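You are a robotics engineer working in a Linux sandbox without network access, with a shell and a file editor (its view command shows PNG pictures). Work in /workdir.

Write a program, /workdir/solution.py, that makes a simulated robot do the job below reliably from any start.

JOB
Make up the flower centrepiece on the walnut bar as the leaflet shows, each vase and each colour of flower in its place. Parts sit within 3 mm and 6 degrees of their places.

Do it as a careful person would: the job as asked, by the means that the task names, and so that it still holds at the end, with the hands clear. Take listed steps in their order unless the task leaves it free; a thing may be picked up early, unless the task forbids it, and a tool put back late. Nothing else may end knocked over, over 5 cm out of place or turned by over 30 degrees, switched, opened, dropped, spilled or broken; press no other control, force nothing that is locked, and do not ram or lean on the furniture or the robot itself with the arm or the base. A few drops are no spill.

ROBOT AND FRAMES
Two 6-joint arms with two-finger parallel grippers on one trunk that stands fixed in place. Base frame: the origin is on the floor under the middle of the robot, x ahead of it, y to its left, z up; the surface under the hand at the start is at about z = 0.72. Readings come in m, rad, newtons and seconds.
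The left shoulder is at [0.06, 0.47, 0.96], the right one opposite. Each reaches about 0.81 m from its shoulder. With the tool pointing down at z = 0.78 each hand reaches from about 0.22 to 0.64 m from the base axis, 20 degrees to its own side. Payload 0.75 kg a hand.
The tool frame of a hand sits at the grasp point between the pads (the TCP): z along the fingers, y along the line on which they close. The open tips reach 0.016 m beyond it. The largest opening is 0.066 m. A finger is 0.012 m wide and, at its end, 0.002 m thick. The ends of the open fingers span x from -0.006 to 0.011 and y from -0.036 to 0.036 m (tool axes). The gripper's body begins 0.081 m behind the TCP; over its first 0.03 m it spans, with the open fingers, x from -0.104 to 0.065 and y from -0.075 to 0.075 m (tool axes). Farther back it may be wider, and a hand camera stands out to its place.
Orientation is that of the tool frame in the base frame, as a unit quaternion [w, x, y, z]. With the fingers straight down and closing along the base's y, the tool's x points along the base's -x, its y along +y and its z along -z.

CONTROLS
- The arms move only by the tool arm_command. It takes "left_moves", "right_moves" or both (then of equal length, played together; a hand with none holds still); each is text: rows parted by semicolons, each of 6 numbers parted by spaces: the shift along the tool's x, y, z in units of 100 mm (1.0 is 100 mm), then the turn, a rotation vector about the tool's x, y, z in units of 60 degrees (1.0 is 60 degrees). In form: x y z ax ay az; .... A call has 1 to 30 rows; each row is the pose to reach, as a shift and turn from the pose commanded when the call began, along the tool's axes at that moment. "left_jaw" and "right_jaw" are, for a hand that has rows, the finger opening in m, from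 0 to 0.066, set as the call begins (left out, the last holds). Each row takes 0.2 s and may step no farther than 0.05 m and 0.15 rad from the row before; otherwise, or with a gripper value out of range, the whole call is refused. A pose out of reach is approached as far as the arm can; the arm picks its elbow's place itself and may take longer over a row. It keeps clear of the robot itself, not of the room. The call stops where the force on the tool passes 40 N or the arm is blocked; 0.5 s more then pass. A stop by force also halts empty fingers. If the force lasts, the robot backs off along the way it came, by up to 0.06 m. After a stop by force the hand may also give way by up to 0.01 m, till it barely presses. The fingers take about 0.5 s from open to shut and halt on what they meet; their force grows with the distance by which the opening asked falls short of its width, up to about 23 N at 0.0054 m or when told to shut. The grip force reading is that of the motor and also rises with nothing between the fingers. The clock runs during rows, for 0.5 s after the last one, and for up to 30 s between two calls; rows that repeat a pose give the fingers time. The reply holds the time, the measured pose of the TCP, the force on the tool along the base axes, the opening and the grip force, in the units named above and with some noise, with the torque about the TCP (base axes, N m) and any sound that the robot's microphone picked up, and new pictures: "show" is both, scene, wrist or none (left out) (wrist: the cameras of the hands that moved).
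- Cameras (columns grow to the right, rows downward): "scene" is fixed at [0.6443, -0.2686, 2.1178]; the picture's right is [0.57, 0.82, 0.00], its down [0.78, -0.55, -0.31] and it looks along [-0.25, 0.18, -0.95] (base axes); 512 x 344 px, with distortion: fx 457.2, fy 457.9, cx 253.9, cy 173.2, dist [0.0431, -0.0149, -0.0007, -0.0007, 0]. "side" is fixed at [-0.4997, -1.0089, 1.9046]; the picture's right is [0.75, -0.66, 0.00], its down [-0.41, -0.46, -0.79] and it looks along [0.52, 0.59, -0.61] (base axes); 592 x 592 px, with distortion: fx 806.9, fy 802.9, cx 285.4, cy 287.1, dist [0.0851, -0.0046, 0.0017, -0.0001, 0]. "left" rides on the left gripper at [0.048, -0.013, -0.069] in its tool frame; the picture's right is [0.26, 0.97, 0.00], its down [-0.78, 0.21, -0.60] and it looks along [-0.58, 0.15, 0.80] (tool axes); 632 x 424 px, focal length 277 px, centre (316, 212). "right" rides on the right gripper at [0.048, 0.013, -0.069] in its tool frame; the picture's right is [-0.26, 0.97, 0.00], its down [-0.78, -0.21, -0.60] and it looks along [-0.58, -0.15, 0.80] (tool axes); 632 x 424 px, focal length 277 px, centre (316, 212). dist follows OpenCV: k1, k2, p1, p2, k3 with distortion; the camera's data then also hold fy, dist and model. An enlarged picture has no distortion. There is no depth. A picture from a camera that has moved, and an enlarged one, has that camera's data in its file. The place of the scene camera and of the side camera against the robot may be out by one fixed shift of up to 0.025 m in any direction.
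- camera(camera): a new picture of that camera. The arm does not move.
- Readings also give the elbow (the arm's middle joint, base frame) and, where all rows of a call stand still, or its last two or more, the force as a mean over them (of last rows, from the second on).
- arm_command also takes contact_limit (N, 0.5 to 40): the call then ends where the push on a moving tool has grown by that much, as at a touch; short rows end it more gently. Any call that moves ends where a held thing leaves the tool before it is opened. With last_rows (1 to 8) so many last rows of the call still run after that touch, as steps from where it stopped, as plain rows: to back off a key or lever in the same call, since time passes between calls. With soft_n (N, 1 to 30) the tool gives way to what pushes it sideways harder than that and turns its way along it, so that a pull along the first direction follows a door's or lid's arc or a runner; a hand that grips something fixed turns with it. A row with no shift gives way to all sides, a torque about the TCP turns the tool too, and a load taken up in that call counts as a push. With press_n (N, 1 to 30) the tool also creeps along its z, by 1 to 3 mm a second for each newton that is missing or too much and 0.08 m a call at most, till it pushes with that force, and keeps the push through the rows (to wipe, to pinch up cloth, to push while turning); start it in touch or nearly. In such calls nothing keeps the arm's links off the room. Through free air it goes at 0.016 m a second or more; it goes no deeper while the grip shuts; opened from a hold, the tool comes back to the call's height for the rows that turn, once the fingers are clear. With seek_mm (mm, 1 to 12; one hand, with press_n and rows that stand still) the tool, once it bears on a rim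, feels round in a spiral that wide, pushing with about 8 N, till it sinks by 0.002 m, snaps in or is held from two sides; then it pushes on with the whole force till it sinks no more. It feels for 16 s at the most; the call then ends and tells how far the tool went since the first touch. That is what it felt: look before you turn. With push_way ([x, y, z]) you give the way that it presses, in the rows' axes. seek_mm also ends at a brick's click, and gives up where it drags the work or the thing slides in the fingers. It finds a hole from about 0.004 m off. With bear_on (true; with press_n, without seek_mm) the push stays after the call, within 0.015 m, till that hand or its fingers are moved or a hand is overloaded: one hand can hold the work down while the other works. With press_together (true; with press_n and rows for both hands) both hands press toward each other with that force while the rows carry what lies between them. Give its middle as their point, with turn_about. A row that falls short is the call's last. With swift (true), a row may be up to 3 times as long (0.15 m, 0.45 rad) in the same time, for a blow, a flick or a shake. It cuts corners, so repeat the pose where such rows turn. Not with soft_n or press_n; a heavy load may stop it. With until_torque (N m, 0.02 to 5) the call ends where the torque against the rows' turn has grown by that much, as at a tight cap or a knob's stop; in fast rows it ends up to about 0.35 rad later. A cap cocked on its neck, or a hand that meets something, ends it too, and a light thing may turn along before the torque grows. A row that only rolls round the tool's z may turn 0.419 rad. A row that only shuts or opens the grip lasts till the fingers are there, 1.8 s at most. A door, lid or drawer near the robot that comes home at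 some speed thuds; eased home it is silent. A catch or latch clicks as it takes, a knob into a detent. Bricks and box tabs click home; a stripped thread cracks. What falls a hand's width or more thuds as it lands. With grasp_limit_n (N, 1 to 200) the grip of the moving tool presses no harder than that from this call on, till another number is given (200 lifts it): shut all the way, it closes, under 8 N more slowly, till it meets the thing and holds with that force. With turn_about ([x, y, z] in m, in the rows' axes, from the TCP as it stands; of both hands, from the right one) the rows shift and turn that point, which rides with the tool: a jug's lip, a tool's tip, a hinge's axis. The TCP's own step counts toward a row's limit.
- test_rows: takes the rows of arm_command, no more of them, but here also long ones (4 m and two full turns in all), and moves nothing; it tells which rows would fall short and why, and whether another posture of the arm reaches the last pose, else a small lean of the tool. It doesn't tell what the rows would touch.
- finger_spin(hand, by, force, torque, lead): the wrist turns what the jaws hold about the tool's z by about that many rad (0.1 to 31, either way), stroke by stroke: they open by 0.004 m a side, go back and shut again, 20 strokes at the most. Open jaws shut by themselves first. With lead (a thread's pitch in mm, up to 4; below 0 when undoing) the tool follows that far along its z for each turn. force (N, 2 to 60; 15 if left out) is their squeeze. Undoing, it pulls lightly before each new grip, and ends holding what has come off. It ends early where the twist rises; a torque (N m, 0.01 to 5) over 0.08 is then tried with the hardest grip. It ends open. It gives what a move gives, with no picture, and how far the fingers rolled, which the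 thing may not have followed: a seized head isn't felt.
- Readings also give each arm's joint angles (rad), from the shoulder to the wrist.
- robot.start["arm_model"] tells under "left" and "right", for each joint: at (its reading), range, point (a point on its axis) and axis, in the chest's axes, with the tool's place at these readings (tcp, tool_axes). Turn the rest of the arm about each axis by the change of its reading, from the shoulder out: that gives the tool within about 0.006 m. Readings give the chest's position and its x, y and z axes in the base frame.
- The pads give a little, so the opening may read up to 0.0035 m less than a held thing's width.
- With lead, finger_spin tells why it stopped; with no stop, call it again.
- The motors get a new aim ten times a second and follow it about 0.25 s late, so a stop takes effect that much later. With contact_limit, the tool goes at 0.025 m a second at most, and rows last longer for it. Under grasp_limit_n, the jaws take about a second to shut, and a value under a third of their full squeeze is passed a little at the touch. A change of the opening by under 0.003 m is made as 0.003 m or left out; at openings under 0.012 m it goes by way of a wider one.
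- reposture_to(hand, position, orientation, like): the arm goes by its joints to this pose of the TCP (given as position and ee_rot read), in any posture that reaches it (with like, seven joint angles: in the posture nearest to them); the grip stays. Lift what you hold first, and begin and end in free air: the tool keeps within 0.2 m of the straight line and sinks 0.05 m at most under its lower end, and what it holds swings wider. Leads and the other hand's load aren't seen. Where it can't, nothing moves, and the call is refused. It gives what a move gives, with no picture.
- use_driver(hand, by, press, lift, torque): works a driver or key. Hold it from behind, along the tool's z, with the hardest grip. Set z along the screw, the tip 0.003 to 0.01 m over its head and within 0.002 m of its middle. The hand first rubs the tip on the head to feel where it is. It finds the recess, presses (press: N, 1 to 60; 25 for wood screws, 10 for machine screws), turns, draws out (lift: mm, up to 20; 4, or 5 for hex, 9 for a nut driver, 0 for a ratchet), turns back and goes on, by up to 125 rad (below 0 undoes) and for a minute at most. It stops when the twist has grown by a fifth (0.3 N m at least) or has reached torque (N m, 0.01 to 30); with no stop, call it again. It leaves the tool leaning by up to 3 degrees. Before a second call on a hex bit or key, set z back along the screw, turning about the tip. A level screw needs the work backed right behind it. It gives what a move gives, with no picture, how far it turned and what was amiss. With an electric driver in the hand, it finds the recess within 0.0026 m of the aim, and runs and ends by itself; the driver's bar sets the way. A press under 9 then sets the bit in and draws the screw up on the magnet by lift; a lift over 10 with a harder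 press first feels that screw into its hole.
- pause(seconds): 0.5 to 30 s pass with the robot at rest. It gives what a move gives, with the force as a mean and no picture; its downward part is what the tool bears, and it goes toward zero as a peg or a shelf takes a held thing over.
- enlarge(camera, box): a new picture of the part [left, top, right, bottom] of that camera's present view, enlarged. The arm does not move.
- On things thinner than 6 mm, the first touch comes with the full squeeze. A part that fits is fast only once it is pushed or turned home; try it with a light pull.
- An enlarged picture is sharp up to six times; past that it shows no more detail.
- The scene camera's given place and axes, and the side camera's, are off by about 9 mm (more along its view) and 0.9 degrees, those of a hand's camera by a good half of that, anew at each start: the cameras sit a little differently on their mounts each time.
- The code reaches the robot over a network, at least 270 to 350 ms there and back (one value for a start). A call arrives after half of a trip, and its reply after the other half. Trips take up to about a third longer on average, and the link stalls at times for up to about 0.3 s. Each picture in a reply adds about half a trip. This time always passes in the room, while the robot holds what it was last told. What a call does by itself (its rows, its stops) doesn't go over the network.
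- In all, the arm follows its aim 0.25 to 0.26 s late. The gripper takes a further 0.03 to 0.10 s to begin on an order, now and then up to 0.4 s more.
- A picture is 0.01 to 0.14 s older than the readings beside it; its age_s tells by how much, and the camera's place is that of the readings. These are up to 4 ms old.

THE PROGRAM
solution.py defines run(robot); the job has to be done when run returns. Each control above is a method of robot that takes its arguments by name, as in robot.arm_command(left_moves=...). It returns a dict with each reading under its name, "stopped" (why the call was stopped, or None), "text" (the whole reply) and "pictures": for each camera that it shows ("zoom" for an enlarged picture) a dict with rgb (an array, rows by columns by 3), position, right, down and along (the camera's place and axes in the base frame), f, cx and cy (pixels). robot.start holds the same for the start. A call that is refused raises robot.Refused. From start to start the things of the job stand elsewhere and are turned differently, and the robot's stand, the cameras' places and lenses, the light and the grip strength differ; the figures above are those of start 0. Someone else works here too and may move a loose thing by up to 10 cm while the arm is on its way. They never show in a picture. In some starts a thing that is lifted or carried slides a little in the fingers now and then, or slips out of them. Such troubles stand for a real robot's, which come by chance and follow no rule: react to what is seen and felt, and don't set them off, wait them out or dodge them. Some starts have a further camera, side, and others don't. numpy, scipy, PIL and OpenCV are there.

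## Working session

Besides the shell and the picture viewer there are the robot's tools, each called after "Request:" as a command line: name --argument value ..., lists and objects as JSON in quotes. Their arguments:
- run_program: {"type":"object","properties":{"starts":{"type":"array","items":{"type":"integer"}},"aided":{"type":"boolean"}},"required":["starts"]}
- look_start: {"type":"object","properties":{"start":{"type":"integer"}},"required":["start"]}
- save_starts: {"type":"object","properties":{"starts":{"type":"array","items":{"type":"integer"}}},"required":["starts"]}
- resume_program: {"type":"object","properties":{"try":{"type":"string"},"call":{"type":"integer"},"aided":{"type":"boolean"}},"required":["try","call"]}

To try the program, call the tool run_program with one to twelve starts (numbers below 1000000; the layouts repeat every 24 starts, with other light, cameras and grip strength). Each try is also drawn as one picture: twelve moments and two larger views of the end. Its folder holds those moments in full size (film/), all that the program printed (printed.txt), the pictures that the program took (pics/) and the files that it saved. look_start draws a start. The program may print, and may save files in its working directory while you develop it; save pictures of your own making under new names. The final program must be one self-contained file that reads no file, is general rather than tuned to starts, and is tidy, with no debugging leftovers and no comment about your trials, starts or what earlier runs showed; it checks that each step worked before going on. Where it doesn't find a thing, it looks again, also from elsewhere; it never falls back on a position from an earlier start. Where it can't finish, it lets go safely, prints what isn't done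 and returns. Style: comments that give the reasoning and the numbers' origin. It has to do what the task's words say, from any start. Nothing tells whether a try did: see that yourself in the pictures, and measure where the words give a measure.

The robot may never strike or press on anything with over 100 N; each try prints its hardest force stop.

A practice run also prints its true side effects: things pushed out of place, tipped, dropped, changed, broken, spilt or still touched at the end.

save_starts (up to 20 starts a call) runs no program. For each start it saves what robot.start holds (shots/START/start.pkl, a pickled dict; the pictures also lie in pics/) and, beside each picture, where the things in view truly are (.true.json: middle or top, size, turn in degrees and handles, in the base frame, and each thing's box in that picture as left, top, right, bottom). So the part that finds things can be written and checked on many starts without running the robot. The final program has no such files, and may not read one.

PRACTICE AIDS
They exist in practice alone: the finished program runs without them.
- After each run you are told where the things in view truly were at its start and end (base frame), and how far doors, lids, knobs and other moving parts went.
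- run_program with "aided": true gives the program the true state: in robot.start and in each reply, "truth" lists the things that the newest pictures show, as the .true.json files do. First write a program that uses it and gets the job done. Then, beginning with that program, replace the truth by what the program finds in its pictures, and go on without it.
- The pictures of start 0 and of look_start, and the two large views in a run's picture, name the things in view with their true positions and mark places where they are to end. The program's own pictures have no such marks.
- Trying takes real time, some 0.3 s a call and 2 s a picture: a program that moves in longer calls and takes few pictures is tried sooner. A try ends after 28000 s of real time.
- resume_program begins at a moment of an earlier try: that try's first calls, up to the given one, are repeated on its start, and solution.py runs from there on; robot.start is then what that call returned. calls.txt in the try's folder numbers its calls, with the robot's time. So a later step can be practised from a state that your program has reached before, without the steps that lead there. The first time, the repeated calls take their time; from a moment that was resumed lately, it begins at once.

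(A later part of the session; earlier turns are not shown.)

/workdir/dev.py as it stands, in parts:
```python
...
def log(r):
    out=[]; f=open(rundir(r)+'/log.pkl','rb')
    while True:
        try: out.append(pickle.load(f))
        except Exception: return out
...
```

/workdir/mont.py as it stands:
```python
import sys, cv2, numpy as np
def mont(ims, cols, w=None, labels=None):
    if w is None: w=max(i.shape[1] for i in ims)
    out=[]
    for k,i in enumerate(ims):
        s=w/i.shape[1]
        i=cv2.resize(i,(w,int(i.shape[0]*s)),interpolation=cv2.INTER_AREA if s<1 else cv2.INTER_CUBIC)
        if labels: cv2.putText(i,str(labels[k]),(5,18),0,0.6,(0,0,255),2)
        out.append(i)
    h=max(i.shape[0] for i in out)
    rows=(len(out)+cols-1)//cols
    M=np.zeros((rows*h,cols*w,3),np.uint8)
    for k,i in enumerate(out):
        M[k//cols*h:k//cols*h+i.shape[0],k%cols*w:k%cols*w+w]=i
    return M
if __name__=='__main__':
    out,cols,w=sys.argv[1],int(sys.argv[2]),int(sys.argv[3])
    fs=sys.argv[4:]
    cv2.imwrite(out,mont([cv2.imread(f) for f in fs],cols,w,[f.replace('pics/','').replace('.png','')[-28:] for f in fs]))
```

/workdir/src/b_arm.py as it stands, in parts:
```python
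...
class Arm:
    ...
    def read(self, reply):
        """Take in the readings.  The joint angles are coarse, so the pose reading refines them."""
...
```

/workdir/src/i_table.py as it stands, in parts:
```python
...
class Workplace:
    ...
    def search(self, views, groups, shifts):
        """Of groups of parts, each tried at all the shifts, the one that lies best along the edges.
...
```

View /workdir/v/m.png

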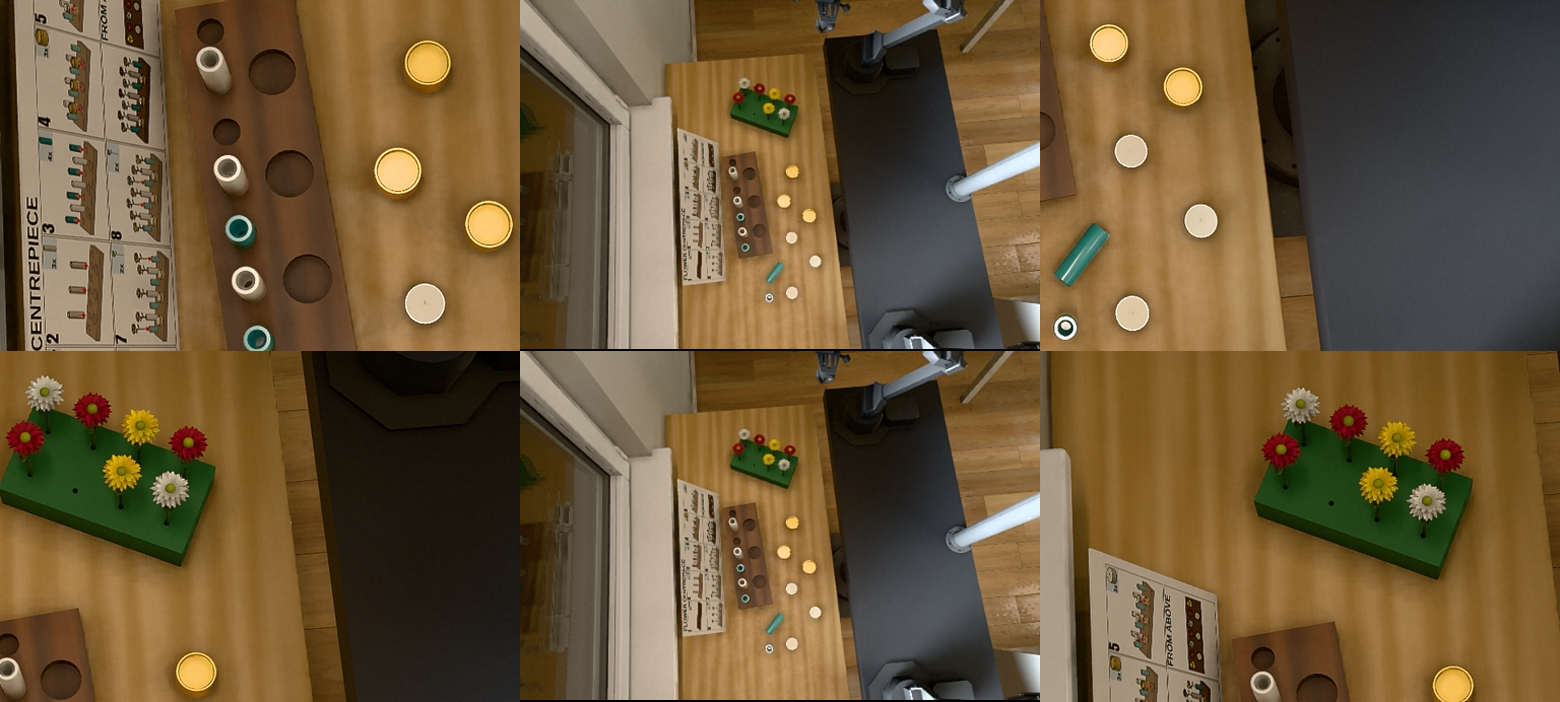

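```bash
cd /workdir && grep -l "held thing left" runs/*/notes.txt; python3 - <<'E'
import dev,numpy as np,glob,re
for f in sorted(glob.glob('runs/*/notes.txt')):
    t=open(f).read().splitlines(); r=f.split('/')[1]
    for i,l in enumerate(t):
        if 'STOP' in l and 'held thing' in l:
            n=int(l.split()[0][1:]); L=dev.log(r); side=l.split()[3]
            print(r,l[:90]); print('   ',[x[:70] for x in t[max(0,i-6):i] if 'take' in x or 'shut' in x or 'plan' in x])
            for k in (n-2,n-1,n): print('   ',k,L[k][2]['time'],L[k][2][side+'_position'],L[k][2][side+'_grip_width'],len(L[k][1].get(side+'_moves','').split(';')),[x for x in L[k][2]['text'].splitlines() if 'sound' in x.lower() or 'heard' in x])
E
```

```text
runs/017_start0/notes.txt
runs/025_start24/notes.txt
runs/025_start30/notes.txt
runs/025_start34/notes.txt
025_start24 [2025 4044s] STOP left stopped in row 19 (left hand): the held thing left the tool; the co
    []Traceback (most recent call last):
  File "<stdin>", line 8, in <module>
KeyError: 'time'
```

```bash
cd /workdir && python3 - <<'E'
import dev,numpy as np,glob,re
for f in ['runs/017_start0/notes.txt','runs/025_start30/notes.txt','runs/025_start34/notes.txt','runs/025_start24/notes.txt']:
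    t=open(f).read().splitlines(); r=f.split('/')[1]
    for i,l in enumerate(t):
        if 'held thing' in l:
            n=int(l.split()[0][1:]); L=dev.log(r); side='left' if 'left' in l.split('(')[1] else 'right'
            print(r,l[:90]); print('   ',[x[:70] for x in t[max(0,i-6):i] if 'take' in x or 'shut' in x or 'plan' in x])
            for k in (n-2,n-1,n):
                x=L[k][2]
                if 'time' in x: print('   ',k,x['time'],x[side+'_position'],x[side+'_grip_width'],len(L[k][1].get(side+'_moves','').split(';')),[y for y in x['text'].splitlines() if 'sound' in y.lower() or 'heard' in y or 'micro' in y])
            break
E
sed -n '/^\[20[0-2][0-9] /p' runs/025_start24/notes.txt | grep -v " way " | cut -c1-160 | tail -12
```

```text
[2012 4017s] measure flower [[71, 136], [101, 113], [42, 42], [0, 0], [98, 98], [54, 60]] [ -0.1   1.1   0.9  -6.4 -13.9  -0.   -0.    0.7]
[2012 4017s] insert flower 0 left 0 [-0.67  0.76  0.74 -0.04  1.66  0.45]
[2016 4023s] measure flower [[86, 136], [104, 114], [40, 40], [0, 0], [95, 98], [64, 72]] [ 0.   0.5  0.3 -4.4 -5.6  0.2 -0.1  0.2]
[2016 4023s] measure flower [[66, 136], [100, 114], [40, 40], [0, 0], [95, 98], [62, 72]] [  0.2   1.1   0.5 -13.2 -18.9  -0.    0.    0.1]
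[2023 4034s] measure flower [[57, 74], [42, 45], [42, 44], [0, 4], [55, 55], [62, 80]] [-1.5 -2.  -0.1 25.7 28.3 -0.2  0.4 -1.3]
[2023 4034s] lowered [ 4.6 -6.4  5.9] [-1.5  0.1]
[2024 4039s] SETBACK the stem missed the vase
[2025 4044s] STOP left stopped in row 19 (left hand): the held thing left the tool; the commanded pose is now the measured one
[2025 4044s] SETBACK the left arm stopped: stopped in row 19 (left hand): the held thing left the tool; the commanded pose is now the measured one
[2025 4044s] NB lost flower [0.253 0.482 0.96 ] 0.0000
[2027 4051s] TRUTH 16 ch1:6/8 ch2:6/8 ch3:5/6 ch4:6/8 ch5:5/8 ch6:6/9 ch7:146/81
[2027 4051s] END real 3456 s cpu 400 sTraceback (most recent call last):
  File "<stdin>", line 6, in <module>
ValueError: invalid literal for int() with base 10: 'topped'
```

```bash
cd /workdir && python3 - <<'E'
import dev,numpy as np,glob,re
for r in ['017_start0','025_start30','025_start34','025_start24']:
    L=dev.log(r)
    for n,(_,a,x) in enumerate(L):
        if 'held thing' in str(x.get('stopped')):
            side='left' if '(left' in x['stopped'] else 'right'; print(r,x['stopped'][:40])
            for k in (n-2,n-1,n):
                y=L[k][2]
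                if 'time' in y: print('   ',k,y['time'],y[side+'_position'],y[side+'_grip_width'],len(L[k][1].get(side+'_moves','').split(';')),[z for z in y['text'].splitlines() if re.search('sound|heard|micro|thud',z,re.I)])
E
```

```text
017_start0 stopped in row 4 (right hand): the held 
    460 1092.7 [0.3364, -0.2187, 0.7612] 0.06 1 []
    461 1094.6 [0.3363, -0.219, 0.7616] 0.0455 4 []
    462 1096.6 [0.3349, -0.22, 0.7762] 0.0 4 []
025_start30 stopped in row 5 (left hand): the held t
    287 698.6 [0.4558, 0.2476, 0.7883] 0.0248 4 []
    288 700.4 [0.456, 0.2471, 0.8003] 0.0248 4 []
    289 703.7 [0.4566, 0.246, 0.8695] 0.0 30 []
025_start34 stopped in row 5 (left hand): the held t
    155 359.3 [0.5923, 0.3643, 0.8151] 0.0243 4 []
    156 361.0 [0.5902, 0.3646, 0.8263] 0.0243 4 []
    157 365.2 [0.5905, 0.3642, 0.9146] 0.0 30 []
025_start24 stopped in row 19 (left hand): the held 
    2024 4039.0 [0.4777, 0.1197, 0.9421] 0.0398 18 []
    2025 4043.6 [0.2499, 0.4823, 1.0895] 0.0 25 ['heard: thud, thud, thud']
```

```bash
cd /workdir && ls && wc -l src/* && ls ex
```

```text
build.py
dev.py
ex
harness.py
mont.py
pics
runs
shots
solution.py
src
start0
stats.py
v
    83 src/a_head.py
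   266 src/b_arm.py
   189 src/c_view.py
   112 src/d_things.py
   184 src/e_parts.py
    90 src/f_calib.py
   170 src/g_survey.py
   134 src/h_plan.py
   186 src/i_table.py
   298 src/j_skills.py
   283 src/k_job.py
  1995 total
a1.py
a2.py
a3.py
a4.py
a5.py
a6.py
bar.py
base.py
common.py
cupdim.py
d2.py
d3.py
d5.py
dim.py
dry.py
e1.py
e2.py
e3.py
f1.py
fl.py
fl2.py
hand.py
ms.py
ms2.py
p1.py
p2.py
p3.py
r1.py
r2.py
redo.py
res.py
s1.py
s2.py
sum.py
t1.py
t10.py
t2.py
t3.py
t4.py
t5.py
t6.py
t7.py
t8.py
t9.py
tips.py
txt.py
vis.py
```

```bash
cd /workdir && cat src/a_head.py src/b_arm.py
```

```text
"""Make up the flower centrepiece on the walnut bar.

The leaflet's steps, in order: three tall vases, four short vases, three candle cups, three
tealights, then the red, the yellow and the white flowers.

The sockets leave half a millimetre of play, far less than the error of the arms' readings, so
the program first calibrates both arms and all cameras on the bar, whose shape is known.  Parts
are found by the scene camera, measured again by the hand that takes them, and watched from the
side by the other hand while they go in.  All lengths are in metres, all angles in radians.
"""
import collections
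import copy
import itertools

import cv2
import numpy as np
from scipy.spatial.transform import Rotation

UP = np.array([0.0, 0.0, 1.0])
TABLE = 0.72  # the calibration ties the world frame to the table top at this height


class Setback(Exception):
    """A step did not work out; the job looks at the table again and makes a new plan."""


class Replan(Exception):
    """The held part does not lie in the fingers as the plan assumed."""


def unit(v):
    return v / np.maximum(np.linalg.norm(v, axis=-1, keepdims=True), 1e-12)


def norm(v):
    return np.linalg.norm(v, axis=-1)


def turn(axis, angle):
    """Rotation matrices about coordinate axis 0, 1 or 2, for one angle or an array of them."""
    angle = np.asarray(angle, float)
    i, j = (axis + 1) % 3, (axis + 2) % 3
    m = np.zeros(angle.shape + (3, 3))
    m[..., axis, axis] = 1
    m[..., i, i] = m[..., j, j] = np.cos(angle)
    m[..., j, i] = np.sin(angle)
    m[..., i, j] = -m[..., j, i]
    return m


def from_rotvec(v):
    return cv2.Rodrigues(np.asarray(v, float))[0]


def to_rotvec(m):
    return Rotation.from_matrix(m).as_rotvec()


def frame_about(axis):
    """A right-handed frame whose z is the given axis; the identity for an upright one."""
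    swing = np.cross(UP, axis)
    if norm(swing) < 1e-9:
        return np.eye(3) if axis[2] > 0 else turn(0, np.pi)
    return from_rotvec(unit(swing) * np.arctan2(norm(swing), axis[2]))


def angle_between(a, b):
    return np.arccos(np.clip(np.sum(unit(a) * unit(b), -1), -1, 1))


def tool_axes(heading, pitch):
    """Fingers down, then raised by pitch toward the heading; the hand's camera is underneath."""
    return turn(2, heading) @ turn(1, np.pi - np.asarray(pitch))


def grid(*axes):
    """All combinations of the given values, one to a row."""
    return np.stack(np.meshgrid(*axes, indexing="ij"), -1).reshape(-1, len(axes))


def ring(count):
    a = (np.arange(count) + 0.3) * 2 * np.pi / count
    return np.stack([np.cos(a), np.sin(a), 0 * a], 1)


# ---------------------------------------------------------------------------------- the arms

# Link lengths as robot.start["arm_model"] gives them; the upper arm is cranked by 0.05955.
UPPER, CRANK = np.hypot(0.3, 0.05955), np.arctan2(0.05955, 0.3)
FOREARM, HAND = 0.3, 0.19974
# The joint ranges used: inside the arm's own, and away from the two singular postures
# (elbow stretched at CRANK, wrist straight at 0), where the controller would swing.
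JOINT_LOW = np.array([-2.0, -1.5, 0.42, -2.9, 0.18, -2.9])
JOINT_HIGH = np.array([2.0, 1.17, 2.95, 2.9, 2.08, 2.9])
# A soft joint comes to rest off its aim: it sags under the weight beyond it, and friction holds it
# anywhere within a band.  Fitted to the readings, each as a fixed part and a part per metre of lever.
SAG = np.array([[0, 0.0006, 0.0041, 0, 0, 0], [0, 0.0347, 0.016, 0.1035, 0.0735, 0]])
HALF_BAND = np.array([[0.0049, 0.0026, 0, 0.0027, 0.0016, 0.0059], [0, 0.0193, 0.026, 0, 0.0317, 0]])
JAW_MAX = 0.066
# Spread expected of: six joint zeros, the shoulder's place, the camera's place and its aim.
CALIBRATION_SPREAD = np.array([0.012] * 3 + [0.05] * 3 + [0.004] * 3 + [0.006] * 3 + [0.01] * 3)


def links(q):
    """Elbow, wrist and TCP (from the shoulder) and the tool's axes, for one or many postures."""
    waist = turn(2, q[..., 0])
    elbow = (waist @ turn(1, q[..., 1] + CRANK))[..., 2] * UPPER
    forearm = waist @ turn(1, q[..., 1] + q[..., 2])
    wrist = elbow + forearm[..., 2] * FOREARM
    axes = forearm @ turn(2, q[..., 3]) @ turn(1, q[..., 4]) @ turn(2, q[..., 5])
    return elbow, wrist, wrist + axes[..., 2] * HAND, axes


def reach_to(wrist):
    """The first three joints that put the wrist there, elbow up; stretched if it is too far."""
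    out = np.hypot(wrist[..., 0], wrist[..., 1])
    cos = np.clip((np.sum(wrist ** 2, -1) - UPPER ** 2 - FOREARM ** 2) / (2 * UPPER * FOREARM), -1, 1)
    bend = np.arccos(cos)
    lean = np.arctan2(out, wrist[..., 2]) - np.arctan2(FOREARM * np.sin(bend), UPPER + FOREARM * cos)
    return np.stack([np.arctan2(wrist[..., 1], wrist[..., 0]), lean - CRANK, bend + CRANK], -1)


def levers(q):
    """The lever that the weight has on each joint in one posture."""
    elbow, wrist, tcp, _ = links(q)
    hand = 0.45 * wrist + 0.55 * tcp
    out = turn(2, q[0])[:, 0]
    rolled = turn(2, q[0]) @ turn(1, q[1] + q[2]) @ turn(2, q[3])
    twist = np.cross(UP, hand - wrist) @ rolled
    return np.array([0, (elbow + wrist + hand) @ out / 2, (hand + 0.6 * wrist - 1.6 * elbow) @ out / 1.3,
                     twist[2], twist[1], 0])


class Arm:
    """One arm.  Poses and postures here are true ones: the readings plus the calibration."""

    def __init__(self, robot, side):
        self.robot, self.side = robot, side
        model = robot.start["arm_model"][side]
        self.mount = np.add(robot.start["chest position"], model["point"][1])
        self.out = 1 if side == "left" else -1  # the sign of y on this arm's side
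        self.mirror = np.array([-self.out, 1, 1, -self.out, 1, -self.out], float)
        self.calibration = np.zeros(15)
        self.held = None  # the part in the fingers
        self.grasp = None  # how it lies there
        self.read(robot.start)
        self.jaw = JAW_MAX
        self.aim = self.joints.copy()  # the joint readings last commanded
        self.aim_known = False
        self.lead = np.zeros(6)  # where the aim lies in each joint's band: -1 to 1
        self.trim = np.zeros((6, 2))  # what has been learned of each joint's sag and band
        self.doubt = np.tile(np.diag([0.004, 0.002]) ** 2, (6, 1, 1))  # and its covariance

    def read(self, reply):
        """Take in the readings.  The joint angles are coarse, so the pose reading refines them."""
        w, x, y, z = reply[self.side + "_ee_rot"]
        axes = Rotation.from_quat([x, y, z, w]).as_matrix()
        q = np.array(reply[self.side + "_joint angles"])[[0, 1, 3, 4, 5, 6]] * self.mirror
        _, _, tcp, turned = links(q + np.vstack([np.zeros(6), 1e-5 * np.eye(6)]))
        # Errors in units of the readings' steadiness: 0.1 mm, 0.7 mrad, and 0.6 mrad a joint.
        error = np.hstack([(tcp + self.mount - reply[self.side + "_position"]) / 1e-4,
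                           to_rotvec(turned @ axes.T) / 7e-4])
        slope = (error[1:] - error[0]).T / 1e-5
        self.joints = q - np.linalg.solve(slope.T @ slope + np.eye(6) / 6e-4 ** 2, slope.T @ error[0])
        self.width = reply[self.side + "_grip_width"]

    @property
    def shoulder(self):
        return self.mount + self.calibration[6:9]

    @property
    def q(self):
        return self.joints + self.calibration[:6]

    def pose(self, q=None):
        _, _, tcp, axes = links(self.q if q is None else q)
        return tcp + self.shoulder, axes

    def hold(self, part):
        """Note how the part lies in the fingers."""
        tcp, axes = self.pose()
        self.held, self.grasp.foot, self.grasp.axis = part, (part.foot - tcp) @ axes, part.axis @ axes

    def carried(self):
        """The held part, brought up to date with the hand's pose."""
        tcp, axes = self.pose()
        self.held.foot, self.held.axis = tcp + axes @ self.grasp.foot, axes @ self.grasp.axis
        return self.held

    def solve(self, tcp, axes):
        """The posture for a pose (or for arrays of poses), with the wrist bent the usual way."""
        first = reach_to(tcp - axes[..., 2] * HAND - self.shoulder)
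        m = np.swapaxes(turn(2, first[..., 0]) @ turn(1, first[..., 1] + first[..., 2]), -1, -2) @ axes
        last = [np.arctan2(m[..., 1, 2], m[..., 0, 2]), np.arccos(np.clip(m[..., 2, 2], -1, 1)),
                np.arctan2(m[..., 2, 1], -m[..., 2, 0])]
        return np.concatenate([first, np.stack(last, -1)], -1)

    def room(self, q):
        """How far the posture is inside the ranges used; below zero it is not to be taken."""
        q = q - self.calibration[:6]
        return np.minimum(q - JOINT_LOW, JOINT_HIGH - q).min(-1)

    def settle_at(self, q):
        """Go to a posture by the one absolute command, after which the aim is known exactly."""
        self.aim = q - self.calibration[:6]
        _, _, tcp, axes = links(self.aim)
        x, y, z, w = Rotation.from_matrix(axes).as_quat()
        self.read(self.robot.reposture_to(
            hand=self.side, position=(tcp + self.mount).tolist(), orientation=[w, x, y, z],
            like=np.insert(self.aim * self.mirror, 2, 0.0).tolist()))
        self.lead, self.aim_known = np.zeros(6), True

    def send(self, aims, jaw=None, **options):
        """Command joint readings, one to a row; steps too long for a row are split."""
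        rows = [self.aim]
        for aim in aims:
            _, _, tcp, axes = links(np.array([rows[-1], aim]))
            count = int(max(norm(tcp[1] - tcp[0]) / 0.042, norm(to_rotvec(axes[0].T @ axes[1])) / 0.125,
                            abs(aim - rows[-1]).max() / 0.2)) + 1
            rows += list(np.linspace(rows[-1], aim, count + 1)[1:])
        if jaw is not None:
            self.jaw = float(np.clip(jaw, 0, JAW_MAX))
            options[self.side + "_jaw"] = self.jaw
        for first in range(1, len(rows), 30):
            _, _, tcp, axes = links(np.array(rows[first - 1:first + 30]))
            moves = np.hstack([(tcp[1:] - tcp[0]) @ axes[0] / 0.1,
                               to_rotvec(axes[0].T @ axes[1:]) / (np.pi / 3)])
            options[self.side + "_moves"] = ";".join(" ".join("%.6f" % v for v in row) for row in moves)
            reply = self.robot.arm_command(**options)
            self.read(reply)
            self.aim = rows[min(first + 29, len(rows) - 1)]
            if reply["stopped"] or "out of reach" in reply["text"]:
                note("STOP", self.side, reply["text"].splitlines()[-1])  #DBG
                # A stop makes the measured pose the commanded one; a row that fell short leaves
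                # the aim where the arm was last able to go.
                self.lead, self.aim_known = np.zeros(6), False
                self.aim = self.joints - (0 if reply["stopped"] else self.give(self.q))
                raise Setback("the %s arm stopped: %s" % (self.side, reply["stopped"] or "out of reach"))
        return reply

    def give(self, q):
        """By how much the readings will differ from the aim in this posture, with the present lead."""
        lever = levers(q)
        band = HALF_BAND[0] + HALF_BAND[1] * abs(lever) + self.trim[:, 1]
        return SAG[0] + SAG[1] * lever + self.trim[:, 0] - self.lead * band

    def follow(self, path, free=True, **options):
        """Follow postures.  A joint that has to move is led by its friction; one that has not is
        aimed at the middle of its band, where nothing shakes it loose."""
        start = last = self.q
        self.lead, aims = np.zeros(6), []
        for q in path:
            moves = abs(q - last) > 0.0007
            self.lead = np.where(moves, np.sign(q - last), self.lead)
            last = np.where(moves, q, last)
            aims.append(q - self.calibration[:6] - self.give(q))
        reply = self.send(aims, **options)
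        self.doubt += np.diag([0.0008, 0.0004]) ** 2 + np.diag([0.008, 0.002]) ** 2 * min(norm(last - start), 1)
        if free:  # nothing was touched, so the miss tells of the joints that moved (a Kalman step)
            seen = np.stack([abs(self.lead), -self.lead], 1)
            spread = np.einsum("jab,jb->ja", self.doubt, seen)
            gain = spread / (np.sum(spread * seen, 1, keepdims=True) + 0.0018 ** 2)
            self.trim += gain * np.clip(self.q - path[-1], -0.02, 0.02)[:, None]
            self.trim = np.clip(self.trim, [-0.04, -0.003], [0.04, 0.004])
            self.trim[0, 0] = 0  # the waist's axis is upright
            self.doubt -= gain[:, :, None] * spread[:, None]
        return reply

    def line(self, tcp, axes, step):
        """Postures along the straight line from the present pose, slowing down at its end."""
        here, turned = self.pose()
        swing = to_rotvec(turned.T @ axes)
        count = int(max(norm(tcp - here), 0.2 * norm(swing)) / step) + 1
        share = np.r_[np.arange(1, count) / count, 1 - 0.3 / count, 1] if count > 1 else np.ones(1)
        path = self.solve(here + share[:, None] * (tcp - here),
                          turned @ Rotation.from_rotvec(share[:, None] * swing).as_matrix())
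        if self.room(path[-1]) < -0.16 or abs(np.diff(np.vstack([self.q, path]), axis=0)).max() > 0.7:
            raise Setback("the %s arm cannot follow the line" % self.side)
        return list(path)

    def glide(self, tcp, axes, step=0.008, **options):
        return self.follow(self.line(tcp, axes, step), **options)

    def shifted(self, point, shifts, joints=(1, 1, 1)):
        """Postures that shift a point of the tool (given in its axes) a little, by the chosen ones
        of waist, shoulder and elbow alone.  Every joint moves in small jumps, so the fewer the better."""
        tcp, axes = self.pose(self.q + 1e-4 * np.eye(4, 6, -1))
        places = tcp + axes @ point
        slope = (places[1:] - places[0]).T / 1e-4 * joints
        steps = np.linalg.solve(slope.T @ slope + 0.0005 * np.eye(3), slope.T @ np.transpose(shifts)).T
        return list(self.q + np.pad(steps, ((0, 0), (0, 3))))

    def home_in(self, tcp, axes, within=0.001, point=np.zeros(3), tries=10):
        """Bring a point of the tool to where it lies at this pose; tells whether that worked.

        within is the miss allowed: one number, or three for outward, sideways and upward.
        """
        goal = tcp + axes @ point
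        for left in range(tries, -1, -1):
            here, turned = self.pose()
            miss = goal - here - turned @ point
            off = abs(miss @ turn(2, self.q[0])) > within
            aimed = norm(to_rotvec(turned.T @ axes)) < (0.016 if 2 * left > tries else 0.03)
            if left == 0 or aimed and not off.any():
                return not off.any()
            in_plane = off[0] | off[2]
            self.follow(self.shifted(point, [miss], (off[1], in_plane, in_plane)) if aimed else [self.solve(tcp, axes)])

    def look(self, point=None, size=None):
        """A picture from rest; enlarged to show that much around a point, if one is given."""
        if point is None:
            reply = self.robot.arm_command(**{self.side + "_moves": "0 0 0 0 0 0", "show": "wrist"})
            self.read(reply)
            self.view = View(reply["pictures"][self.side], self)
            return self.view
        self.read(self.robot.pause(seconds=0.5))
        self.view.joints = self.joints
        box = self.view.at(*self.view.placed(self.calibration)).box_around(point, size)
        return View(self.robot.enlarge(camera=self.side, box=box)["pictures"]["zoom"], self)

    def set_jaw(self, width, **options):
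        """Open or shut on the spot; four rows cover the fingers' delay and travel."""
        return self.send([self.aim] * 4, jaw=width, **options)

    def swing(self, start, goal, rise=0.0, count=24):
        """Postures for a long move: the wrist sweeps round the shoulder, with a hump of rise."""
        share = np.linspace(0, 1, count + 1)[1:]
        share = (share ** 2 * (3 - 2 * share))[:, None]
        path = start + share * (goal - start)
        _, wrist, _, _ = links(np.array([start, goal]))
        ends = np.stack([np.hypot(wrist[:, 0], wrist[:, 1]), wrist[:, 2]], 1)
        out, height = (ends[0] + share * (ends[1] - ends[0])).T
        height = height + rise * np.sqrt(np.sin(np.pi * share[:, 0]).clip(0))
        out = np.minimum(out, np.sqrt(np.maximum(max(0.595, norm(wrist).max()) ** 2 - height ** 2, 0.01)))
        path[:, :3] = reach_to(np.stack([out * np.cos(path[:, 0]), out * np.sin(path[:, 0]), height], 1))
        return path

    def raised(self, q, height):
        """Postures from q straight up to that height of the TCP, drawn in where the reach ends."""
        tcp, axes = self.pose(q)
        lifts = np.linspace(0, max(height - tcp[2], 0), int(max(height - tcp[2], 0) / 0.02) + 2)
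        wrist = tcp + lifts[:, None] * UP - axes[:, 2] * HAND - self.shoulder
        most = np.sqrt(max(0.598, norm(wrist[0])) ** 2 - wrist[:, 2] ** 2)
        wrist[:, :2] *= np.minimum(most / norm(wrist[:, :2]), 1)[:, None]
        return self.solve(wrist + axes[:, 2] * HAND + self.shoulder, np.broadcast_to(axes, (len(lifts), 3, 3)))

    def parked(self):
        """Folded beside the shoulder, out of the scene camera's way and the other arm's."""
        return self.solve(self.mount + [0.17, 0.02 * self.out, 0.14], tool_axes(0.1 * self.out, 0.1))
```

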